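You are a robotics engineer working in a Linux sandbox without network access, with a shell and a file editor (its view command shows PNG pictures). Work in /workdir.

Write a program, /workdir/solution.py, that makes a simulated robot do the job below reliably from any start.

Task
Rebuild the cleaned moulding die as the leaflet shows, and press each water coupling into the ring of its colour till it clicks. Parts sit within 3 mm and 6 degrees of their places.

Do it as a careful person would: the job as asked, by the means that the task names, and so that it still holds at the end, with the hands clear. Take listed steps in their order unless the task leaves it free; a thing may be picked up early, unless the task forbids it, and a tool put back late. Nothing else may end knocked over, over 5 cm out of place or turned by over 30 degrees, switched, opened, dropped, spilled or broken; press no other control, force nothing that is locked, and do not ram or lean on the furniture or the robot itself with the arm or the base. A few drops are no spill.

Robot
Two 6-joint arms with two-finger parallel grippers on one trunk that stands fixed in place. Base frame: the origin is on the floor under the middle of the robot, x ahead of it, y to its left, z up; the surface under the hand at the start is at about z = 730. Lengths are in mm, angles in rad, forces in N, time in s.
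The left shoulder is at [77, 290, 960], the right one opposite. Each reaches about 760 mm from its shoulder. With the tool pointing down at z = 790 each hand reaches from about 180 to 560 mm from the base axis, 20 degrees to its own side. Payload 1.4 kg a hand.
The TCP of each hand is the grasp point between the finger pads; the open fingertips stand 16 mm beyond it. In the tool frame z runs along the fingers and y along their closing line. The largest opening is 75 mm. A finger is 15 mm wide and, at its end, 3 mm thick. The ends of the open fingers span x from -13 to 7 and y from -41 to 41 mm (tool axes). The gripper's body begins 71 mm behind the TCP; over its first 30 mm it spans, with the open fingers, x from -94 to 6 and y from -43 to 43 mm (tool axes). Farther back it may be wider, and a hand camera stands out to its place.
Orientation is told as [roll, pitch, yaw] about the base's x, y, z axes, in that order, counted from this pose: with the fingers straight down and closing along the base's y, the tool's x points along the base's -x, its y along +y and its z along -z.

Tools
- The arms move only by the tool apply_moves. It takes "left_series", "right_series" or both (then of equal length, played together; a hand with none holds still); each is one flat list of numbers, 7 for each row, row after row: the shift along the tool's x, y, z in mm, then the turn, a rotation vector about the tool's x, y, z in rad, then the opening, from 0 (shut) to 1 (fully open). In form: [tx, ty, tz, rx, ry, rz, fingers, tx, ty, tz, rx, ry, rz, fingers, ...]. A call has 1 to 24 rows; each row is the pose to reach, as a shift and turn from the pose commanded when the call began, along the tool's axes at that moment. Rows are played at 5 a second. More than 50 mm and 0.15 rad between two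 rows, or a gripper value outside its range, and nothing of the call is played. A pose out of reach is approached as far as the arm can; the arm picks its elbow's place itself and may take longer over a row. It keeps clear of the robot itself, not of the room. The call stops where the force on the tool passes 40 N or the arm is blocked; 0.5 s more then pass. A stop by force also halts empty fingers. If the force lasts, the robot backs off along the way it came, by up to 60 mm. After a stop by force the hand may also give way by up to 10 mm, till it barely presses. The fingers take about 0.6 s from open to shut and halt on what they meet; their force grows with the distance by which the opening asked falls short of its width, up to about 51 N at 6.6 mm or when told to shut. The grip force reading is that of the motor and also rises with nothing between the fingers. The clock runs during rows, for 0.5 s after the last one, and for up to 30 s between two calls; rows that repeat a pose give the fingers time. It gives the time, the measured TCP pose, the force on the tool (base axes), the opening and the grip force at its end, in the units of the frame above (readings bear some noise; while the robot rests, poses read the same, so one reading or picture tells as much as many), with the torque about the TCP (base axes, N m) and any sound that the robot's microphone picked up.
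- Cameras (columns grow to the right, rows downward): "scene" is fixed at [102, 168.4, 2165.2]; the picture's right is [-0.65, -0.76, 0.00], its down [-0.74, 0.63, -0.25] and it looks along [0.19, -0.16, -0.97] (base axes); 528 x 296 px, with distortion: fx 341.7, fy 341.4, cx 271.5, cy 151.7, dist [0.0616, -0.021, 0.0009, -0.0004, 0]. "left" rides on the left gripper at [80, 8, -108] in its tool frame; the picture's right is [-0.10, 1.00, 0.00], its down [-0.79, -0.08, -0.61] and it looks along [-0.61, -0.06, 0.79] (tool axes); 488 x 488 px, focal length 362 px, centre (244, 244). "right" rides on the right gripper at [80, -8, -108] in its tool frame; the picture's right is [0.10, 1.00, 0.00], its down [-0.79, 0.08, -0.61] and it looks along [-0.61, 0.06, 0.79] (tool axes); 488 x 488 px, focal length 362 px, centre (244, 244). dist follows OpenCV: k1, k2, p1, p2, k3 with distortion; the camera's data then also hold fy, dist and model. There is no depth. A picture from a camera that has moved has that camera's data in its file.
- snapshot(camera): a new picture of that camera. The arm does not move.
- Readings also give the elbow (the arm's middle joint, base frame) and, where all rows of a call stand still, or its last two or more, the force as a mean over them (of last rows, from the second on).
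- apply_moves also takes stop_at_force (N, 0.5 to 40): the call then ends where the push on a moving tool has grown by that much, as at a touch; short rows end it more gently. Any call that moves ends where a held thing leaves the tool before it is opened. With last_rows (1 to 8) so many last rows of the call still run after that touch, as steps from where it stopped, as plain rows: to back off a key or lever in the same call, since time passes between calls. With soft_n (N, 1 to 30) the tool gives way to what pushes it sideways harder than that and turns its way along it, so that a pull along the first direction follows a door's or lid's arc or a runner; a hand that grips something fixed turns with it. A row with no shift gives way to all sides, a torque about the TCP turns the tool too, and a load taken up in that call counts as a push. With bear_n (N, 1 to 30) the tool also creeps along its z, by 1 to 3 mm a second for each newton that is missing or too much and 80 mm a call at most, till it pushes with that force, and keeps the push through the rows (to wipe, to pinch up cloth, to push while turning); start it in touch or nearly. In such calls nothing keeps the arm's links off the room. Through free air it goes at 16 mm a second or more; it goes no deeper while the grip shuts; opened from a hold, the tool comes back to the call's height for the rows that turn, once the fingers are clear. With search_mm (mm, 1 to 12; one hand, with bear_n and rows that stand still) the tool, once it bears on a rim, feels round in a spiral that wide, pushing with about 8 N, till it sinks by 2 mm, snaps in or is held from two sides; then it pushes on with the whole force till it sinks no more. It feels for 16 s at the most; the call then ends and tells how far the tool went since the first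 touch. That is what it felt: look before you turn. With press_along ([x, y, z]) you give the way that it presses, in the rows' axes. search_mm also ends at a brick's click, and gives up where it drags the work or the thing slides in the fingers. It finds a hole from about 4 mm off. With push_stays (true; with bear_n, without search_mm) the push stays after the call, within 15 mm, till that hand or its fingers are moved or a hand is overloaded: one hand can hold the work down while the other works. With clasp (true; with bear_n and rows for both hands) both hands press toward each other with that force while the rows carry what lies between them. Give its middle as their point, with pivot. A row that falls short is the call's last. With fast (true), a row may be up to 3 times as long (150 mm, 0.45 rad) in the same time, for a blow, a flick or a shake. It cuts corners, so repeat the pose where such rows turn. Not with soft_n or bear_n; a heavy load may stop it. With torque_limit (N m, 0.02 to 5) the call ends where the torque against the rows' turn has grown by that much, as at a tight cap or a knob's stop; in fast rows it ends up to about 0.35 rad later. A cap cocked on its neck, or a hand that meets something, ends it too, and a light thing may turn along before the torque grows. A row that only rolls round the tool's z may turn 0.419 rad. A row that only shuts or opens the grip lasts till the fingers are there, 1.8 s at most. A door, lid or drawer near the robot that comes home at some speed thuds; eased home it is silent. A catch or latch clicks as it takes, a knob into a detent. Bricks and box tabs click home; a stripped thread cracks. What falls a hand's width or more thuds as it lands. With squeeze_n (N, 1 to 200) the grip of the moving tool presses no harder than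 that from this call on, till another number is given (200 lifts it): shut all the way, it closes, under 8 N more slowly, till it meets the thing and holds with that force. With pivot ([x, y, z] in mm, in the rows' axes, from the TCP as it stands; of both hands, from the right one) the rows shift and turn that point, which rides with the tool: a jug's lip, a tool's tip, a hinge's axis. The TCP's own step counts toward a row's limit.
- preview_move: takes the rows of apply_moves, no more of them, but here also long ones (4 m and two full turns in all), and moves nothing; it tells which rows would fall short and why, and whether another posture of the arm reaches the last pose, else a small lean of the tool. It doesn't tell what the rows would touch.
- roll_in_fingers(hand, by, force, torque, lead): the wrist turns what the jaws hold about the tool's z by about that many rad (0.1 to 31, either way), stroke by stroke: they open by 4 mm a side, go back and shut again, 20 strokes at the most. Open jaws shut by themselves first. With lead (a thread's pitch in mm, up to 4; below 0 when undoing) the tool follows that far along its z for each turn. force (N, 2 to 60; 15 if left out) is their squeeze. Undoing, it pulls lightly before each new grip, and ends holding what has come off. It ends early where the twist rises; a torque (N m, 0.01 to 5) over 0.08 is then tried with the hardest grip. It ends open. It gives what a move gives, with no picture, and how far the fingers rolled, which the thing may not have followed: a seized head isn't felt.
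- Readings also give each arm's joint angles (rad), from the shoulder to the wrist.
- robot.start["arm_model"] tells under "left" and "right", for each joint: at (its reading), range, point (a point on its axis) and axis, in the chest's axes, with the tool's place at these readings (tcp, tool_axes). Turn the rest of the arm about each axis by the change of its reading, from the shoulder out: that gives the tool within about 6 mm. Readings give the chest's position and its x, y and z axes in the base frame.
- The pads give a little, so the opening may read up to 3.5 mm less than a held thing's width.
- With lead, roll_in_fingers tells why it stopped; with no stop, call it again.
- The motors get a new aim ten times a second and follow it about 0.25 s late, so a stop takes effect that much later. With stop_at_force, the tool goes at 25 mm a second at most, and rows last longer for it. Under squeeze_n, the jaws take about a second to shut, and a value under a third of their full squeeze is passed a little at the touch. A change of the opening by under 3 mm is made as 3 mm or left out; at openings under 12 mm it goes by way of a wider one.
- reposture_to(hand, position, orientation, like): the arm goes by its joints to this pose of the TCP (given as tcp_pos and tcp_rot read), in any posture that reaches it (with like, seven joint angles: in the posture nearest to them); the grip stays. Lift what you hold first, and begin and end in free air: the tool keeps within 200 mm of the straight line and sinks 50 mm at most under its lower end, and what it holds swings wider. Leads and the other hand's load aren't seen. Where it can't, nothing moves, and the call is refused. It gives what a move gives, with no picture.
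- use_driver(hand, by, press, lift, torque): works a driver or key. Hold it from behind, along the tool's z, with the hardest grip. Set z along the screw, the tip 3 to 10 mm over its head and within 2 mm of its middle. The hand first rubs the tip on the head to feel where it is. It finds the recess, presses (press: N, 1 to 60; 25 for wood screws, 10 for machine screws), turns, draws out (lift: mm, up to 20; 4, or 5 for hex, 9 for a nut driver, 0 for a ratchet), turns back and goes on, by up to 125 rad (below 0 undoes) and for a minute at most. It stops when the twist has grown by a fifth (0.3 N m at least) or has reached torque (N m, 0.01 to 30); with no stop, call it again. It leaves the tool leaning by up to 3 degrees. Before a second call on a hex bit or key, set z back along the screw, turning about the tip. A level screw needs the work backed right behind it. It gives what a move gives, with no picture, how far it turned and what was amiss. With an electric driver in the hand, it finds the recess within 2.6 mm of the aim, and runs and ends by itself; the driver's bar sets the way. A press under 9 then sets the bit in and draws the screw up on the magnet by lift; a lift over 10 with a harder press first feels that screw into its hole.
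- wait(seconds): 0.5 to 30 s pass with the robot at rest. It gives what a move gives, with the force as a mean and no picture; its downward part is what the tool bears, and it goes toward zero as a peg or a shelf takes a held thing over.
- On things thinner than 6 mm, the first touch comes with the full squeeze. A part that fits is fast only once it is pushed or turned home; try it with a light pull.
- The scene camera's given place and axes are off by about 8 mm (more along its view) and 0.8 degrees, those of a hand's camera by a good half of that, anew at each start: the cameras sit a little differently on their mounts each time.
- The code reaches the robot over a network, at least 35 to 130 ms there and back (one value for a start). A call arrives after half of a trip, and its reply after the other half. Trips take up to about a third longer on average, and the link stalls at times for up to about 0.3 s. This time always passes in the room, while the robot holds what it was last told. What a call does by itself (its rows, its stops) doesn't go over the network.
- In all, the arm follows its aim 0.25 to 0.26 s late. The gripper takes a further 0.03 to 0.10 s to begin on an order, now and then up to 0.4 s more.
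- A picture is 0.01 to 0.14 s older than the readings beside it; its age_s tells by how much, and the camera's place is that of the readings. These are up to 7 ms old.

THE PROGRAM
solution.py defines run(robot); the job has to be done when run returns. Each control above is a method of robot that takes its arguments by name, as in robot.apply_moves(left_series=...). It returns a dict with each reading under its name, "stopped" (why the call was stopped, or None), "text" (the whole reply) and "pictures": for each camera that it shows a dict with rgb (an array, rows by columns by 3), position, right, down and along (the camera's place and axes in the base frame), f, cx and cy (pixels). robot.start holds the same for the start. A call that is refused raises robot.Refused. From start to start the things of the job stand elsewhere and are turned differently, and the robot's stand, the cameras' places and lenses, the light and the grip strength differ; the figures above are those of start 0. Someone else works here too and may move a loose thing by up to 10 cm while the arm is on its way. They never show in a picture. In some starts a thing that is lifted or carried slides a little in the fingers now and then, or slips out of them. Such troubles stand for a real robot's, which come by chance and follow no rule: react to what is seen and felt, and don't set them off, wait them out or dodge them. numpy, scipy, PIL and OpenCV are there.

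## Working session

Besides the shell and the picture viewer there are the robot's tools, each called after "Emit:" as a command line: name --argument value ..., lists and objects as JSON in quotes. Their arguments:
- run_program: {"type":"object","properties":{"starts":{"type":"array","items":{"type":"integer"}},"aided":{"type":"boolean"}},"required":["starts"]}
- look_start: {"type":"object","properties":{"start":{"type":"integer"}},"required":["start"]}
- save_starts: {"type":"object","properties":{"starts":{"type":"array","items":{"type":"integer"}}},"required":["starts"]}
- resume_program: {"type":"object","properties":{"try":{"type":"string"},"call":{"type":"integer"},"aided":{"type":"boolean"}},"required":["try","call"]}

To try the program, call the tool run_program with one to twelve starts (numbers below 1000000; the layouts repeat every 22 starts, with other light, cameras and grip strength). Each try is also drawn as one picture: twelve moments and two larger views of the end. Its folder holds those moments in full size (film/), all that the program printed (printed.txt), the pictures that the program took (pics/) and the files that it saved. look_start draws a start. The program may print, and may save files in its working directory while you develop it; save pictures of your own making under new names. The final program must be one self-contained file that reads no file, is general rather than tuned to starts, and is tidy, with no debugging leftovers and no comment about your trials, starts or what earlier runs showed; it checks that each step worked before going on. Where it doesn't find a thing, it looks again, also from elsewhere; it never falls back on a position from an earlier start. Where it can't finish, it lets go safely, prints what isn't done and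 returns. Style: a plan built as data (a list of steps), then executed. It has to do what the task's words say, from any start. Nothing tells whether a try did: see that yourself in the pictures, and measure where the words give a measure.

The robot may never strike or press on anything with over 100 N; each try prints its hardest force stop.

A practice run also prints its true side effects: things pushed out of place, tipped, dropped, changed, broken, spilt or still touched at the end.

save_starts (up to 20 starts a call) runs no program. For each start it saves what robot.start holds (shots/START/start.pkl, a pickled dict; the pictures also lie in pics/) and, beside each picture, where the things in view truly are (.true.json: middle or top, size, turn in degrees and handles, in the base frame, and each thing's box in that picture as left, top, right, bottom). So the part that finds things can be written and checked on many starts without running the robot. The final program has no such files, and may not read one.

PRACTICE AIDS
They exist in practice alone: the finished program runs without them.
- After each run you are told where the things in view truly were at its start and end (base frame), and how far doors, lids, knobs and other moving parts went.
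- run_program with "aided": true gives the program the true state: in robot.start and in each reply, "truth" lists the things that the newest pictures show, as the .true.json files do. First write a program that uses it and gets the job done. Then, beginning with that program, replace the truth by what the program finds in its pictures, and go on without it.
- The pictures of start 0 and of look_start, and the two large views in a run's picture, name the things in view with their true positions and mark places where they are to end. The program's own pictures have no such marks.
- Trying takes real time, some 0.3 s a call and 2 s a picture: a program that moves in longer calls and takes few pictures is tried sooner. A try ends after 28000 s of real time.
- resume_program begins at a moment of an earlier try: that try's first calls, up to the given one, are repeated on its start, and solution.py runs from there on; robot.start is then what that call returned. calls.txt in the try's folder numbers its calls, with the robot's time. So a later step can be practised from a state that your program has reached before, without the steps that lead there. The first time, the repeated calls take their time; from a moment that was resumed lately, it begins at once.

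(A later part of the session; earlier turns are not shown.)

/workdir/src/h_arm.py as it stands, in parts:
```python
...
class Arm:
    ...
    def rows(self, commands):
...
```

View /workdir/runs/030_start58/film.png

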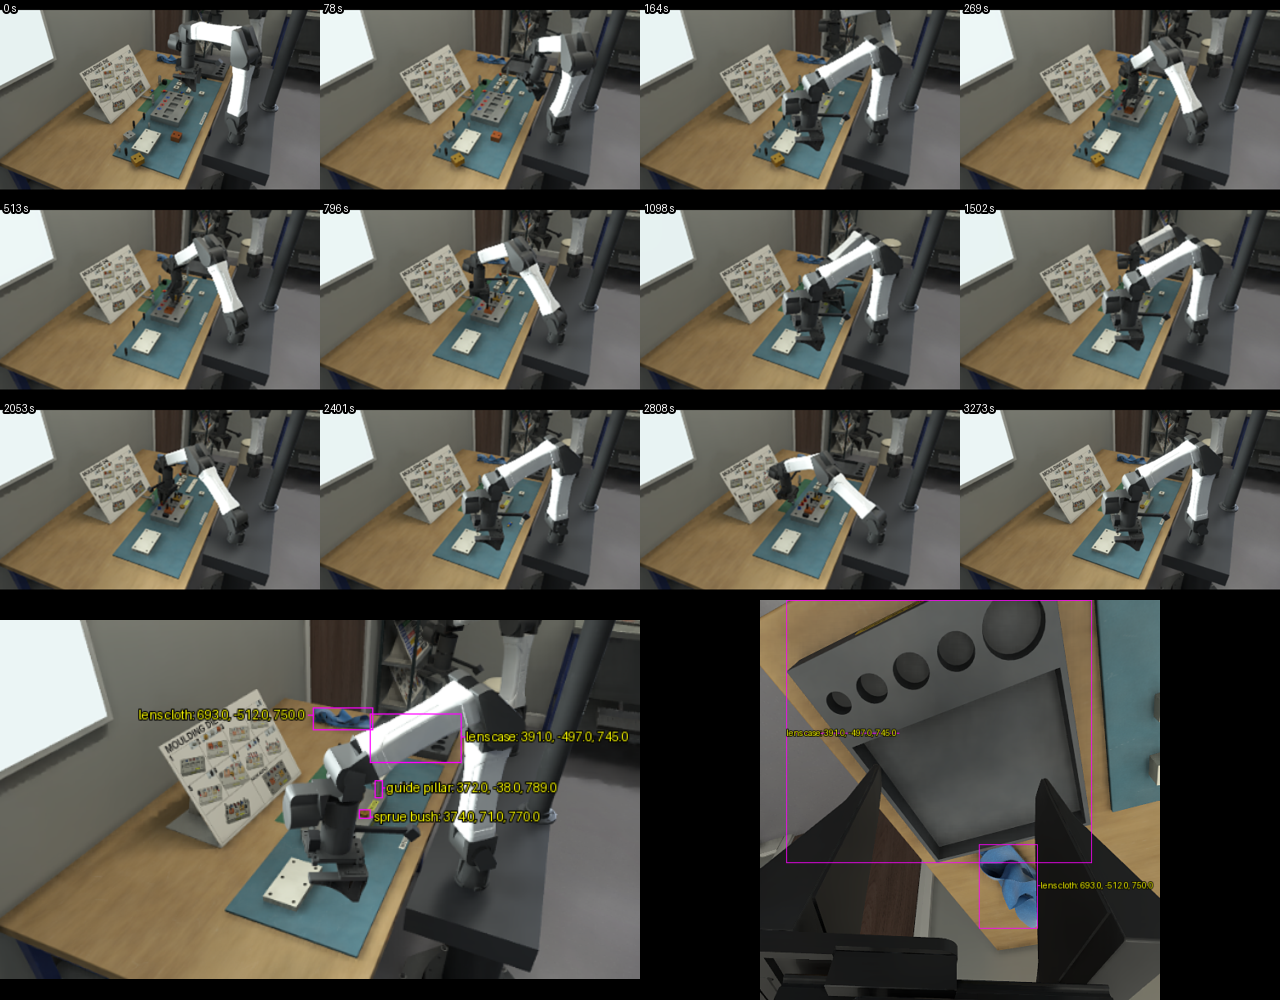

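```bash
cd /workdir; md5sum solution.py old/final_030.py; cat pv.py; ls runs | tail -12; ls runs/030_start20 | head; ls runs/030_start20/pics | sort -n | tail -12
```

```text
918e055106047d9e6e8b6800f304baff  solution.py
918e055106047d9e6e8b6800f304baff  old/final_030.py
import sys,glob,re,cv2,numpy as np
# pv.py run fromcall tocall [cols] [size] -> v/pv.png ; pictures by call number
run,a,b=sys.argv[1],int(sys.argv[2]),int(sys.argv[3]);cols=int(sys.argv[4]) if len(sys.argv)>4 else 4;sz=int(sys.argv[5]) if len(sys.argv)>5 else 300
calls=[int(l.split()[0]) for l in open(f'runs/{run}/calls.txt') if 'snapshot' in l]
pics=sorted([p for p in glob.glob(f'runs/{run}/pics/*.png') if not p.split('/')[-1].startswith('000')],key=lambda p:int(p.split('/')[-1].split('_')[0]))
ims=[]
for c,p in zip(calls[-len(pics):],pics):
    if a<=c<=b:
        im=cv2.resize(cv2.imread(p),(sz,sz),interpolation=cv2.INTER_AREA);im=(255*(im/255.)**.7).astype(np.uint8);cv2.putText(im,str(c),(3,14),0,.5,(0,255,255));ims.append(im)
ims+=[ims[0]*0]*(-len(ims)%cols)
cv2.imwrite('v/pv.png',np.vstack([np.hstack(ims[i:i+cols]) for i in range(0,len(ims),cols)]))
029_start53
029_start54
029_start55
029_start56
030_start20
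030_start21
030_start57
030_start58
030_start59
030_start60
030_start61
030_start62
calls.txt
film
film.png
pics
printed.txt
solution.py
1473_right.json
1473_right.png
1485_right.json
1485_right.png
1491_right.json
1491_right.png
1513_right.json
1513_right.png
1517_right.json
1517_right.png
1528_right.json
1528_right.png
```

```bash
cd /workdir; cat > lastv.py <<'EOF'
import sys,glob,json,cv2,numpy as np
# lastv.py run n -> v/pv.png : last n pictures of a run
run=sys.argv[1];n=int(sys.argv[2]) if len(sys.argv)>2 else 12
pics=sorted([p for p in glob.glob(f'runs/{run}/pics/*.png')],key=lambda p:int(p.split('/')[-1].split('_')[0]))[-n:]
ims=[]
for p in pics:
    im=cv2.resize(cv2.imread(p),(380,380),interpolation=cv2.INTER_AREA);im=(255*(im/255.)**.7).astype(np.uint8);cv2.putText(im,p.split('/')[-1],(3,14),0,.5,(0,255,255));ims.append(im)
ims+=[ims[0]*0]*(-len(ims)%4)
cv2.imwrite('v/pv.png',np.vstack([np.hstack(ims[i:i+4]) for i in range(0,len(ims),4)]))
EOF
python3 lastv.py 030_start20 12; cat runs/030_start20/printed.txt | tail -30; tail -30 runs/030_start20/calls.txt | cut -c1-150
```

```text
the red water coupling does not go in
done: every part was seen in its place, and every coupling has clicked
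1432 2164.8 s apply_moves
1433 2165.6 s apply_moves
1434 2166.4 s apply_moves
1435 2167.7 s apply_moves
1436 2168.7 s apply_moves
1437 2169.9 s apply_moves
1438 2170.7 s apply_moves
1439 2171.1 s preview_move
1440 2174.2 s apply_moves
1441 2179.6 s apply_moves
1442 2181.2 s apply_moves
1443 2181.2 s snapshot
1444 2182.2 s apply_moves
1445 2186.7 s apply_moves
1446 2191.3 s apply_moves
1447 2191.4 s snapshot
1448 2192.3 s apply_moves
1449 2193.0 s apply_moves
1450 2193.9 s apply_moves
1451 2194.7 s apply_moves
1452 2196.2 s apply_moves
1453 2197.8 s apply_moves
1454 2198.8 s apply_moves
1455 2200.2 s apply_moves
1456 2202.6 s apply_moves
1457 2202.7 s snapshot
1458 2203.0 s preview_move
1459 2203.7 s apply_moves
1460 2207.9 s apply_moves
1461 2210.9 s apply_moves
```

View /workdir/v/pv.png

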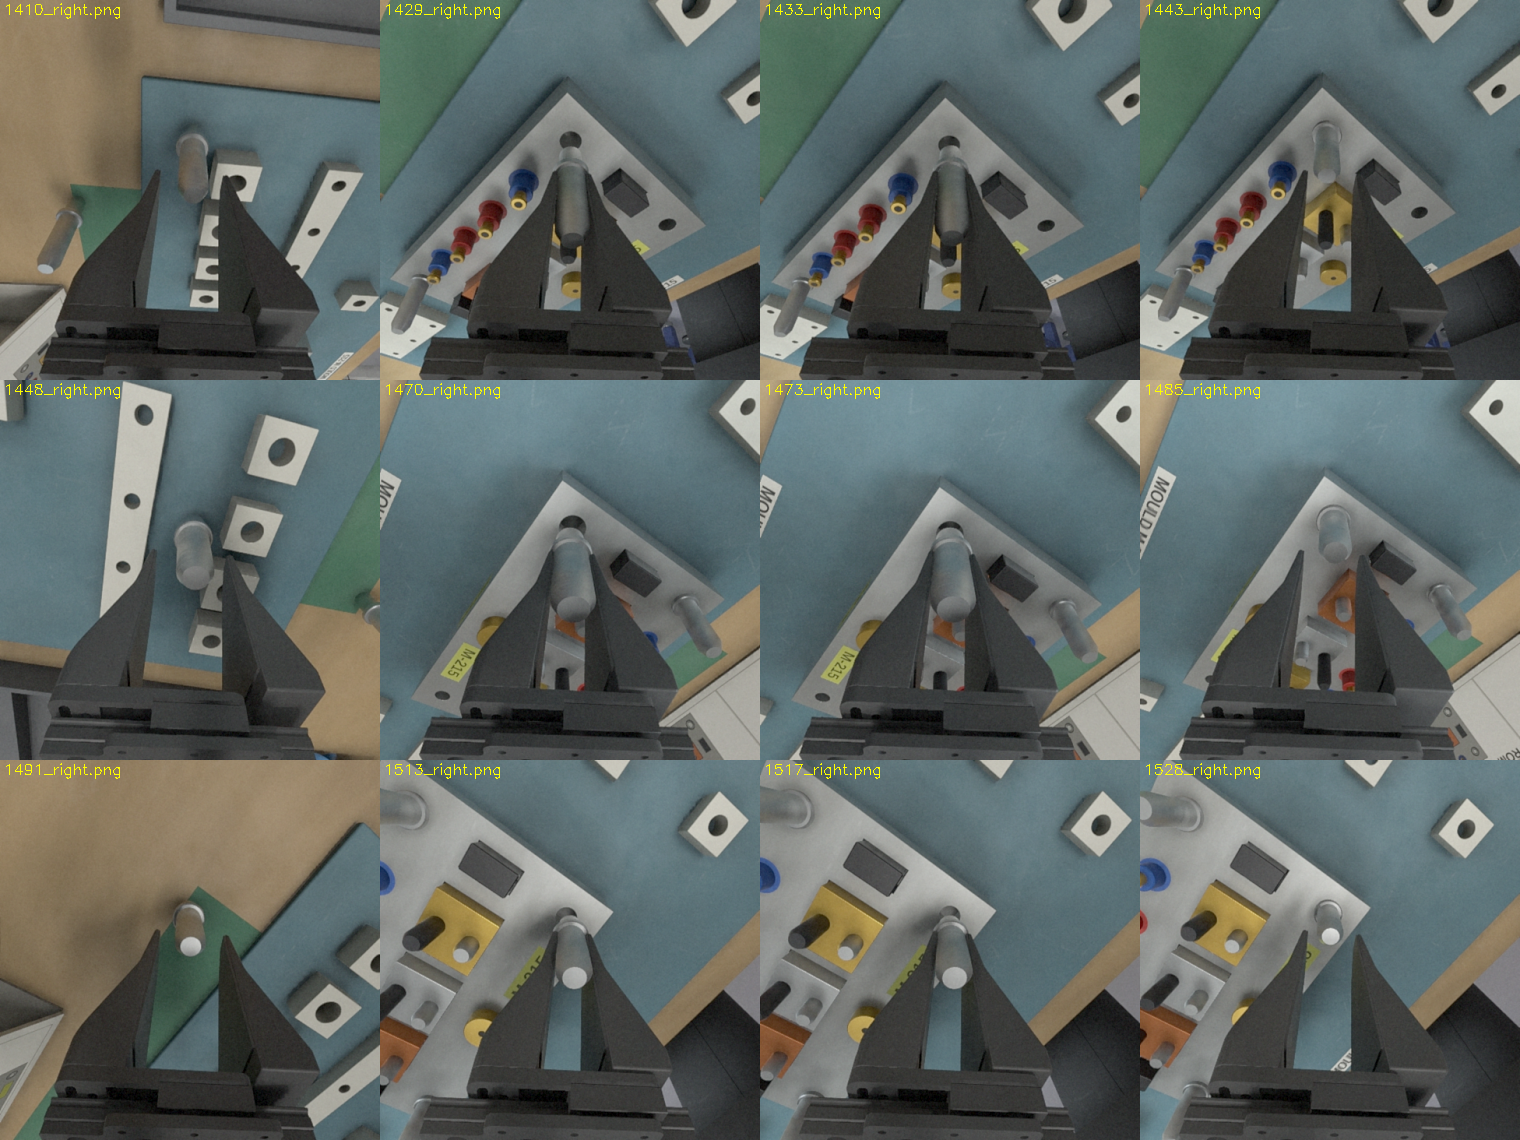

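```bash
cd /workdir; cat > endv.py <<'EOF'
import sys,glob,cv2,numpy as np
# endv.py out run... -> v/<out>.png : for each run, the pictures taken after the last four parts were let go
out=sys.argv[1];rows=[]
for run in sys.argv[2:]:
    pics=sorted(glob.glob(f'runs/{run}/pics/*.png'),key=lambda p:int(p.split('/')[-1].split('_')[0]))
    pics=[p for p in pics if 'scene' not in p][-40:]
    def score(p):
        h=cv2.cvtColor(cv2.imread(p),cv2.COLOR_BGR2HSV).astype(int)
        red=((h[...,0]<5)|(h[...,0]>174))&(h[...,1]>140)&(h[...,2]>40);blue=(h[...,0]>105)&(h[...,0]<120)&(h[...,1]>150)&(h[...,2]>50)
        return min(red.sum(),blue.sum())
    best=max(pics[-14:],key=score)
    sel=[best,pics[-9],pics[-5],pics[-1]]
    ims=[]
    for p in sel:
        im=cv2.resize(cv2.imread(p),(400,400),interpolation=cv2.INTER_AREA);im=(255*(im/255.)**.7).astype(np.uint8);cv2.putText(im,run[4:]+' '+p.split('/')[-1],(3,14),0,.5,(0,255,255));ims.append(im)
    rows.append(np.hstack(ims))
cv2.imwrite(f'v/{out}.png',np.vstack(rows))
EOF
python3 endv.py e1 030_start21 030_start57 030_start58; python3 endv.py e2 030_start59 030_start60; python3 endv.py e3 030_start61 030_start62
```

```text
(no output)
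```

View /workdir/v/e1.png

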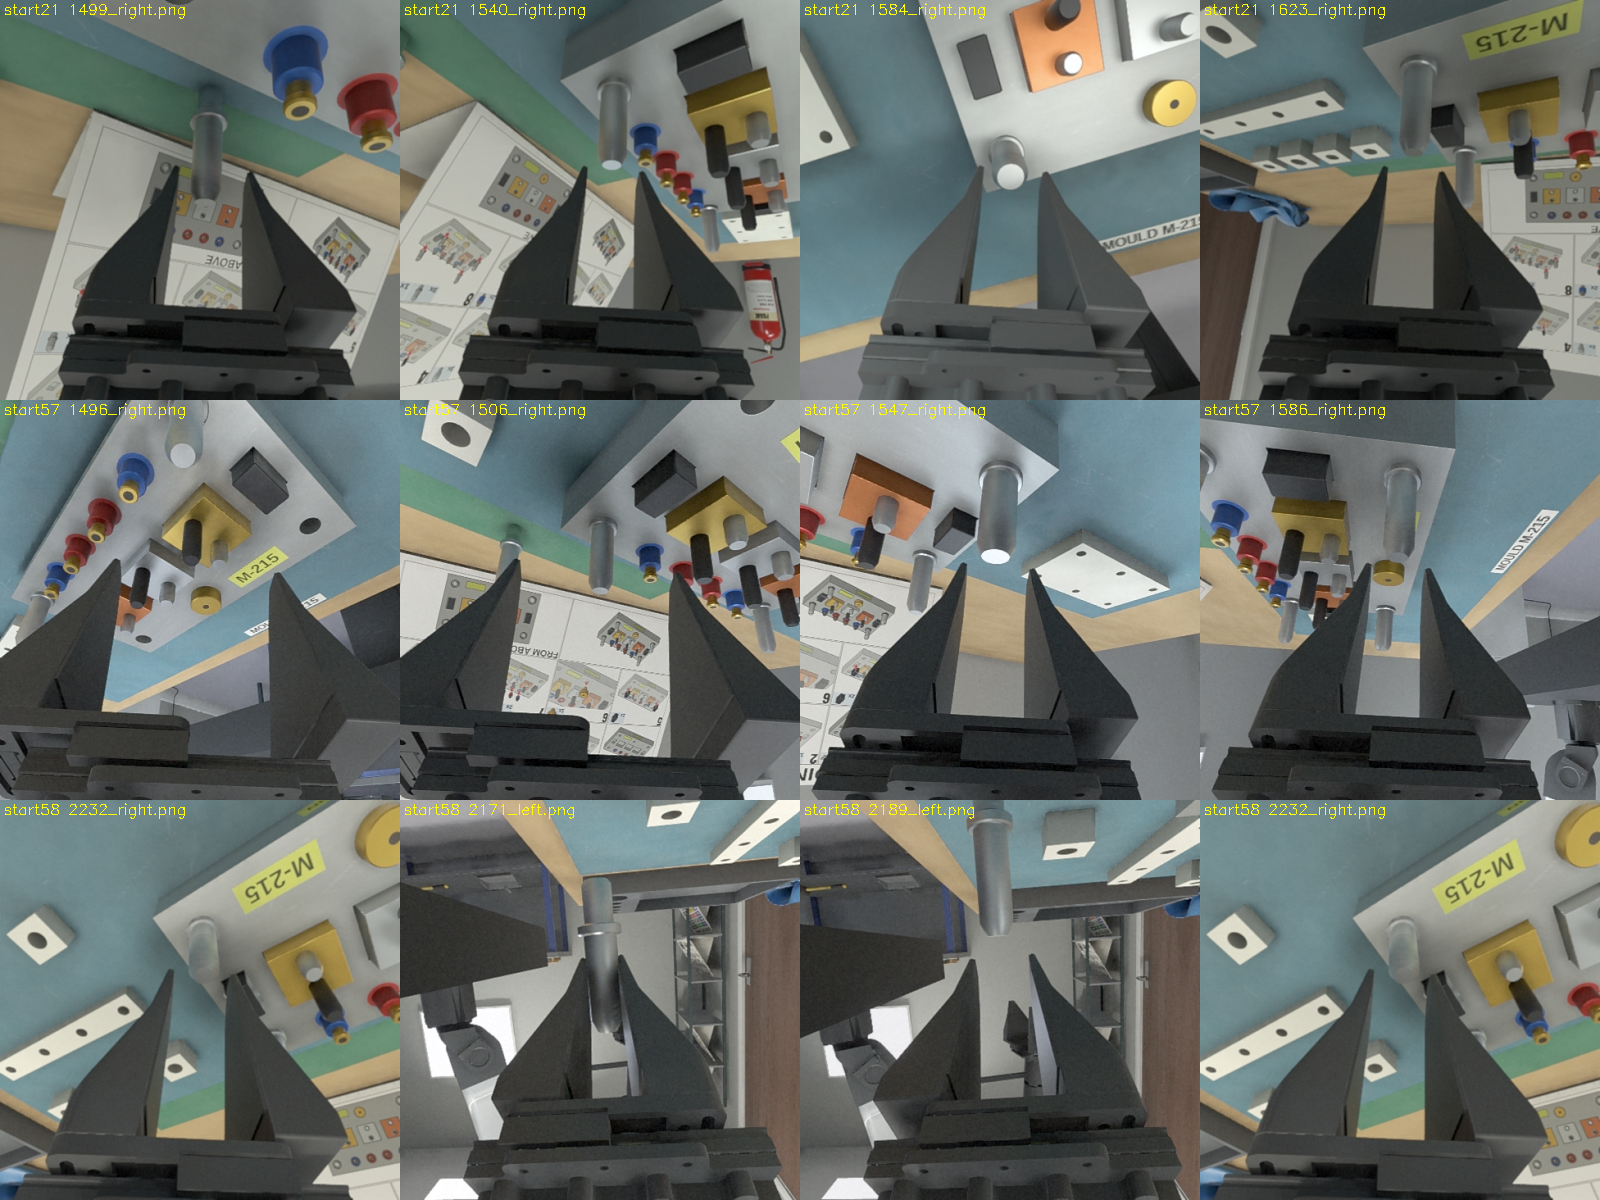

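View /workdir/v/e2.png

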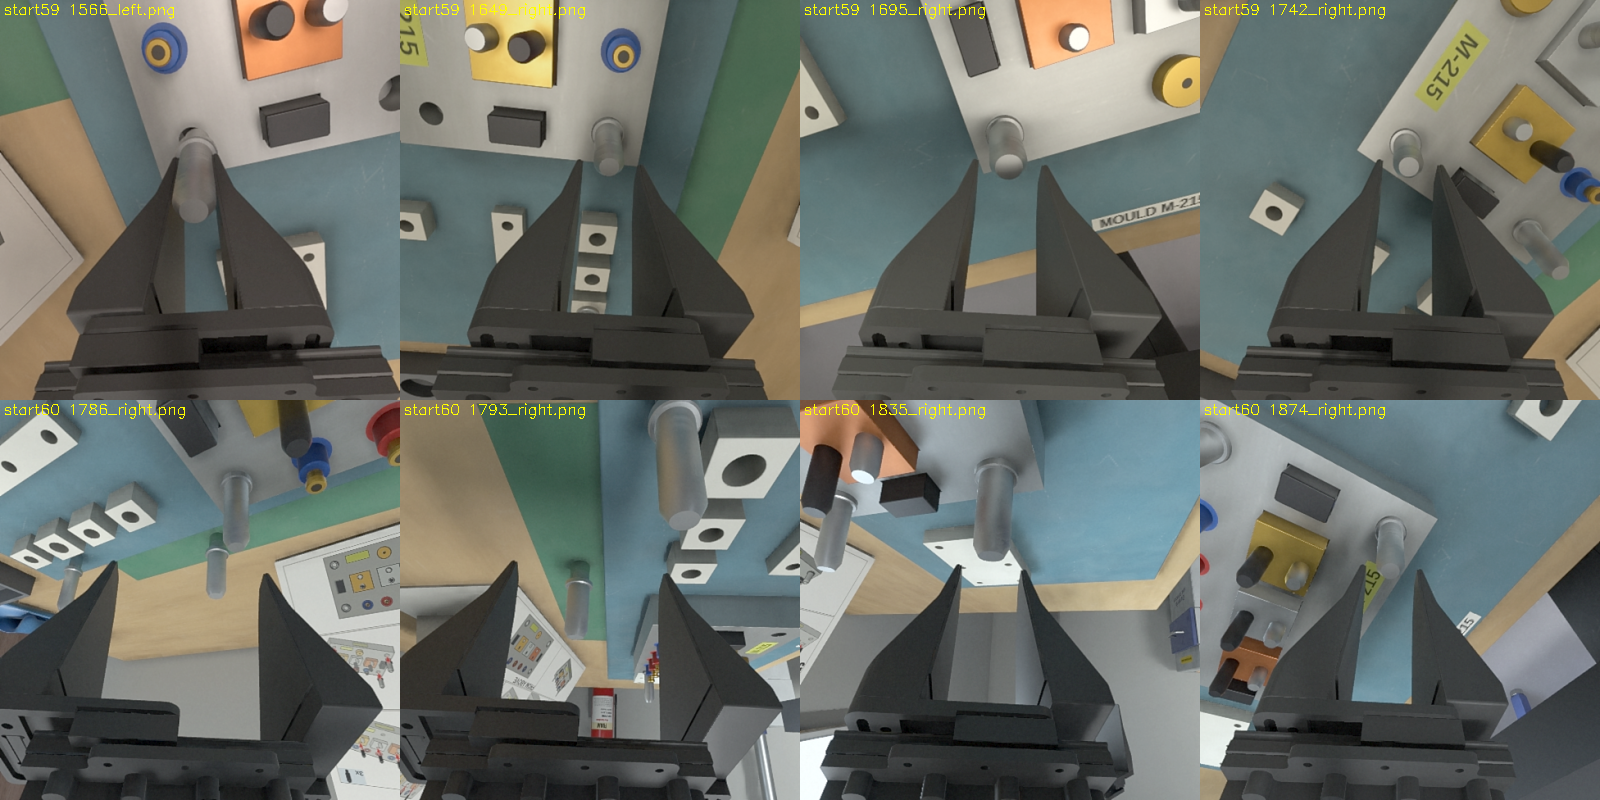

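View /workdir/v/e3.png

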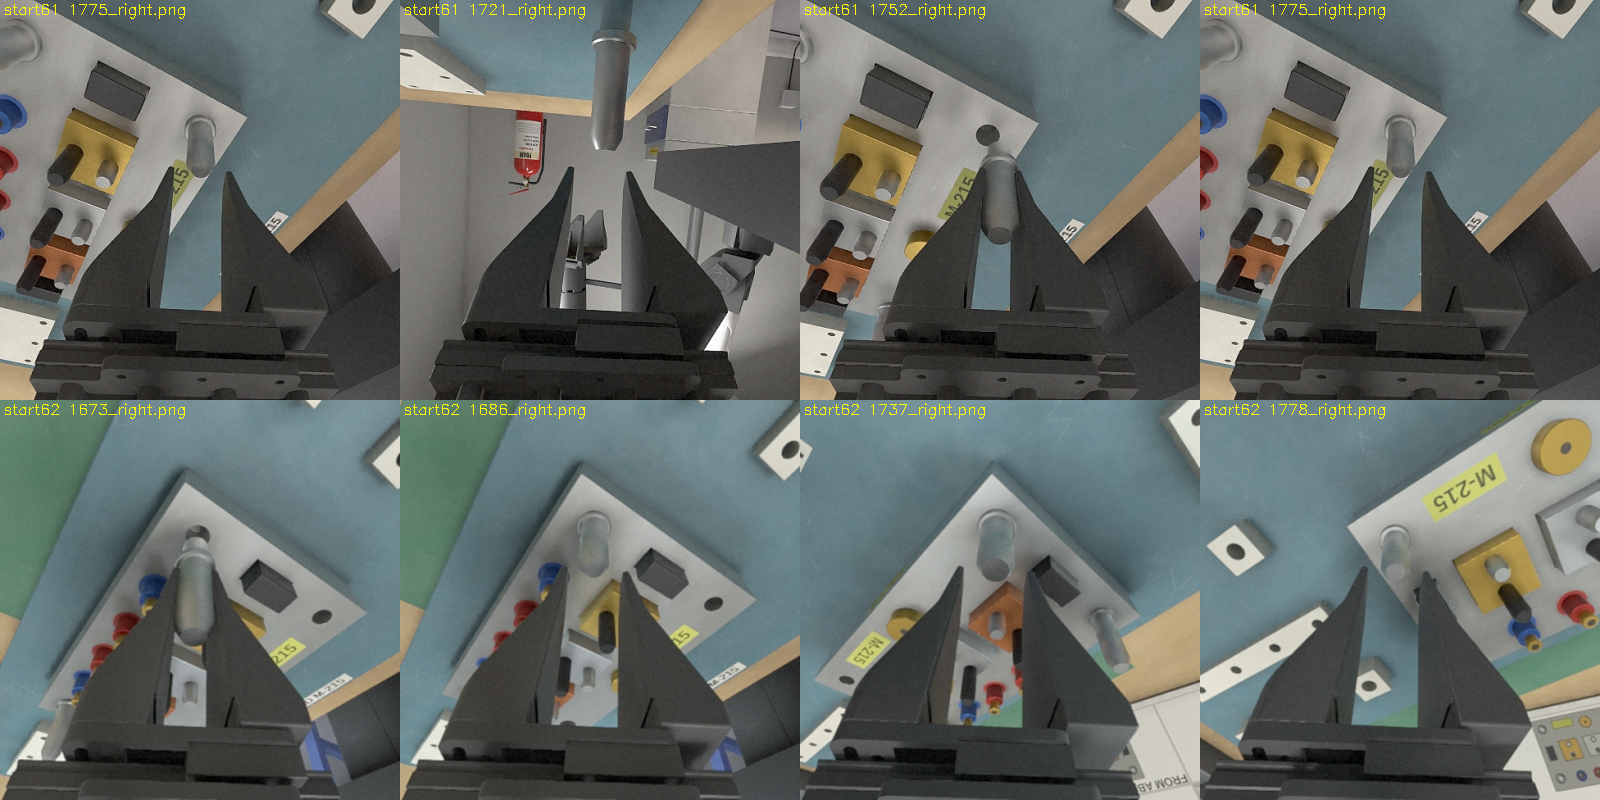

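```bash
cd /workdir; cat > midv.py <<'EOF'
import sys,glob,cv2,numpy as np
# midv.py out run... : late pictures in which most of the die's coloured parts show
out=sys.argv[1];rows=[]
for run in sys.argv[2:]:
    pics=sorted(glob.glob(f'runs/{run}/pics/*.png'),key=lambda p:int(p.split('/')[-1].split('_')[0]))
    pics=[p for p in pics if 'scene' not in p][-70:]
    def score(p):
        h=cv2.cvtColor(cv2.imread(p),cv2.COLOR_BGR2HSV).astype(int)
        red=((h[...,0]<5)|(h[...,0]>174))&(h[...,1]>140)&(h[...,2]>40);cop=(h[...,0]>=6)&(h[...,0]<14)&(h[...,1]>140)&(h[...,2]>60);br=(h[...,0]>=18)&(h[...,0]<27)&(h[...,1]>160)&(h[...,2]>60)
        return np.log(red.sum()+10)+np.log(cop.sum()+10)+np.log(br.sum()+10)
    sc=[score(p) for p in pics];sel=[]
    for i in np.argsort(sc)[::-1]:
        if all(abs(i-j)>2 for j in sel): sel.append(i)
        if len(sel)==4: break
    ims=[]
    for i in sorted(sel):
        p=pics[i];im=cv2.resize(cv2.imread(p),(400,400),interpolation=cv2.INTER_AREA);im=(255*(im/255.)**.7).astype(np.uint8);cv2.putText(im,run[4:]+' '+p.split('/')[-1],(3,14),0,.5,(0,255,255));ims.append(im)
    rows.append(np.hstack(ims))
cv2.imwrite(f'v/{out}.png',np.vstack(rows))
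EOF
python3 midv.py e1 030_start58 030_start59 030_start60; wc solution.py; ls src; grep -n -i "truth" solution.py
```

```text
  2425  14795 119341 solution.py
a_geom.py
b_arm.py
c_solids.py
d_bench.py
d_parts.py
e_hand.py
f_view.py
g_fit.py
g_votes.py
g_wsearch.py
h_arm.py
i_look.py
j_grips.py
k_bench.py
l_job.py
1176:    """Sets of turns and shifts that may lead from a rough guess to the truth; of a lying part only an end may show."""
```

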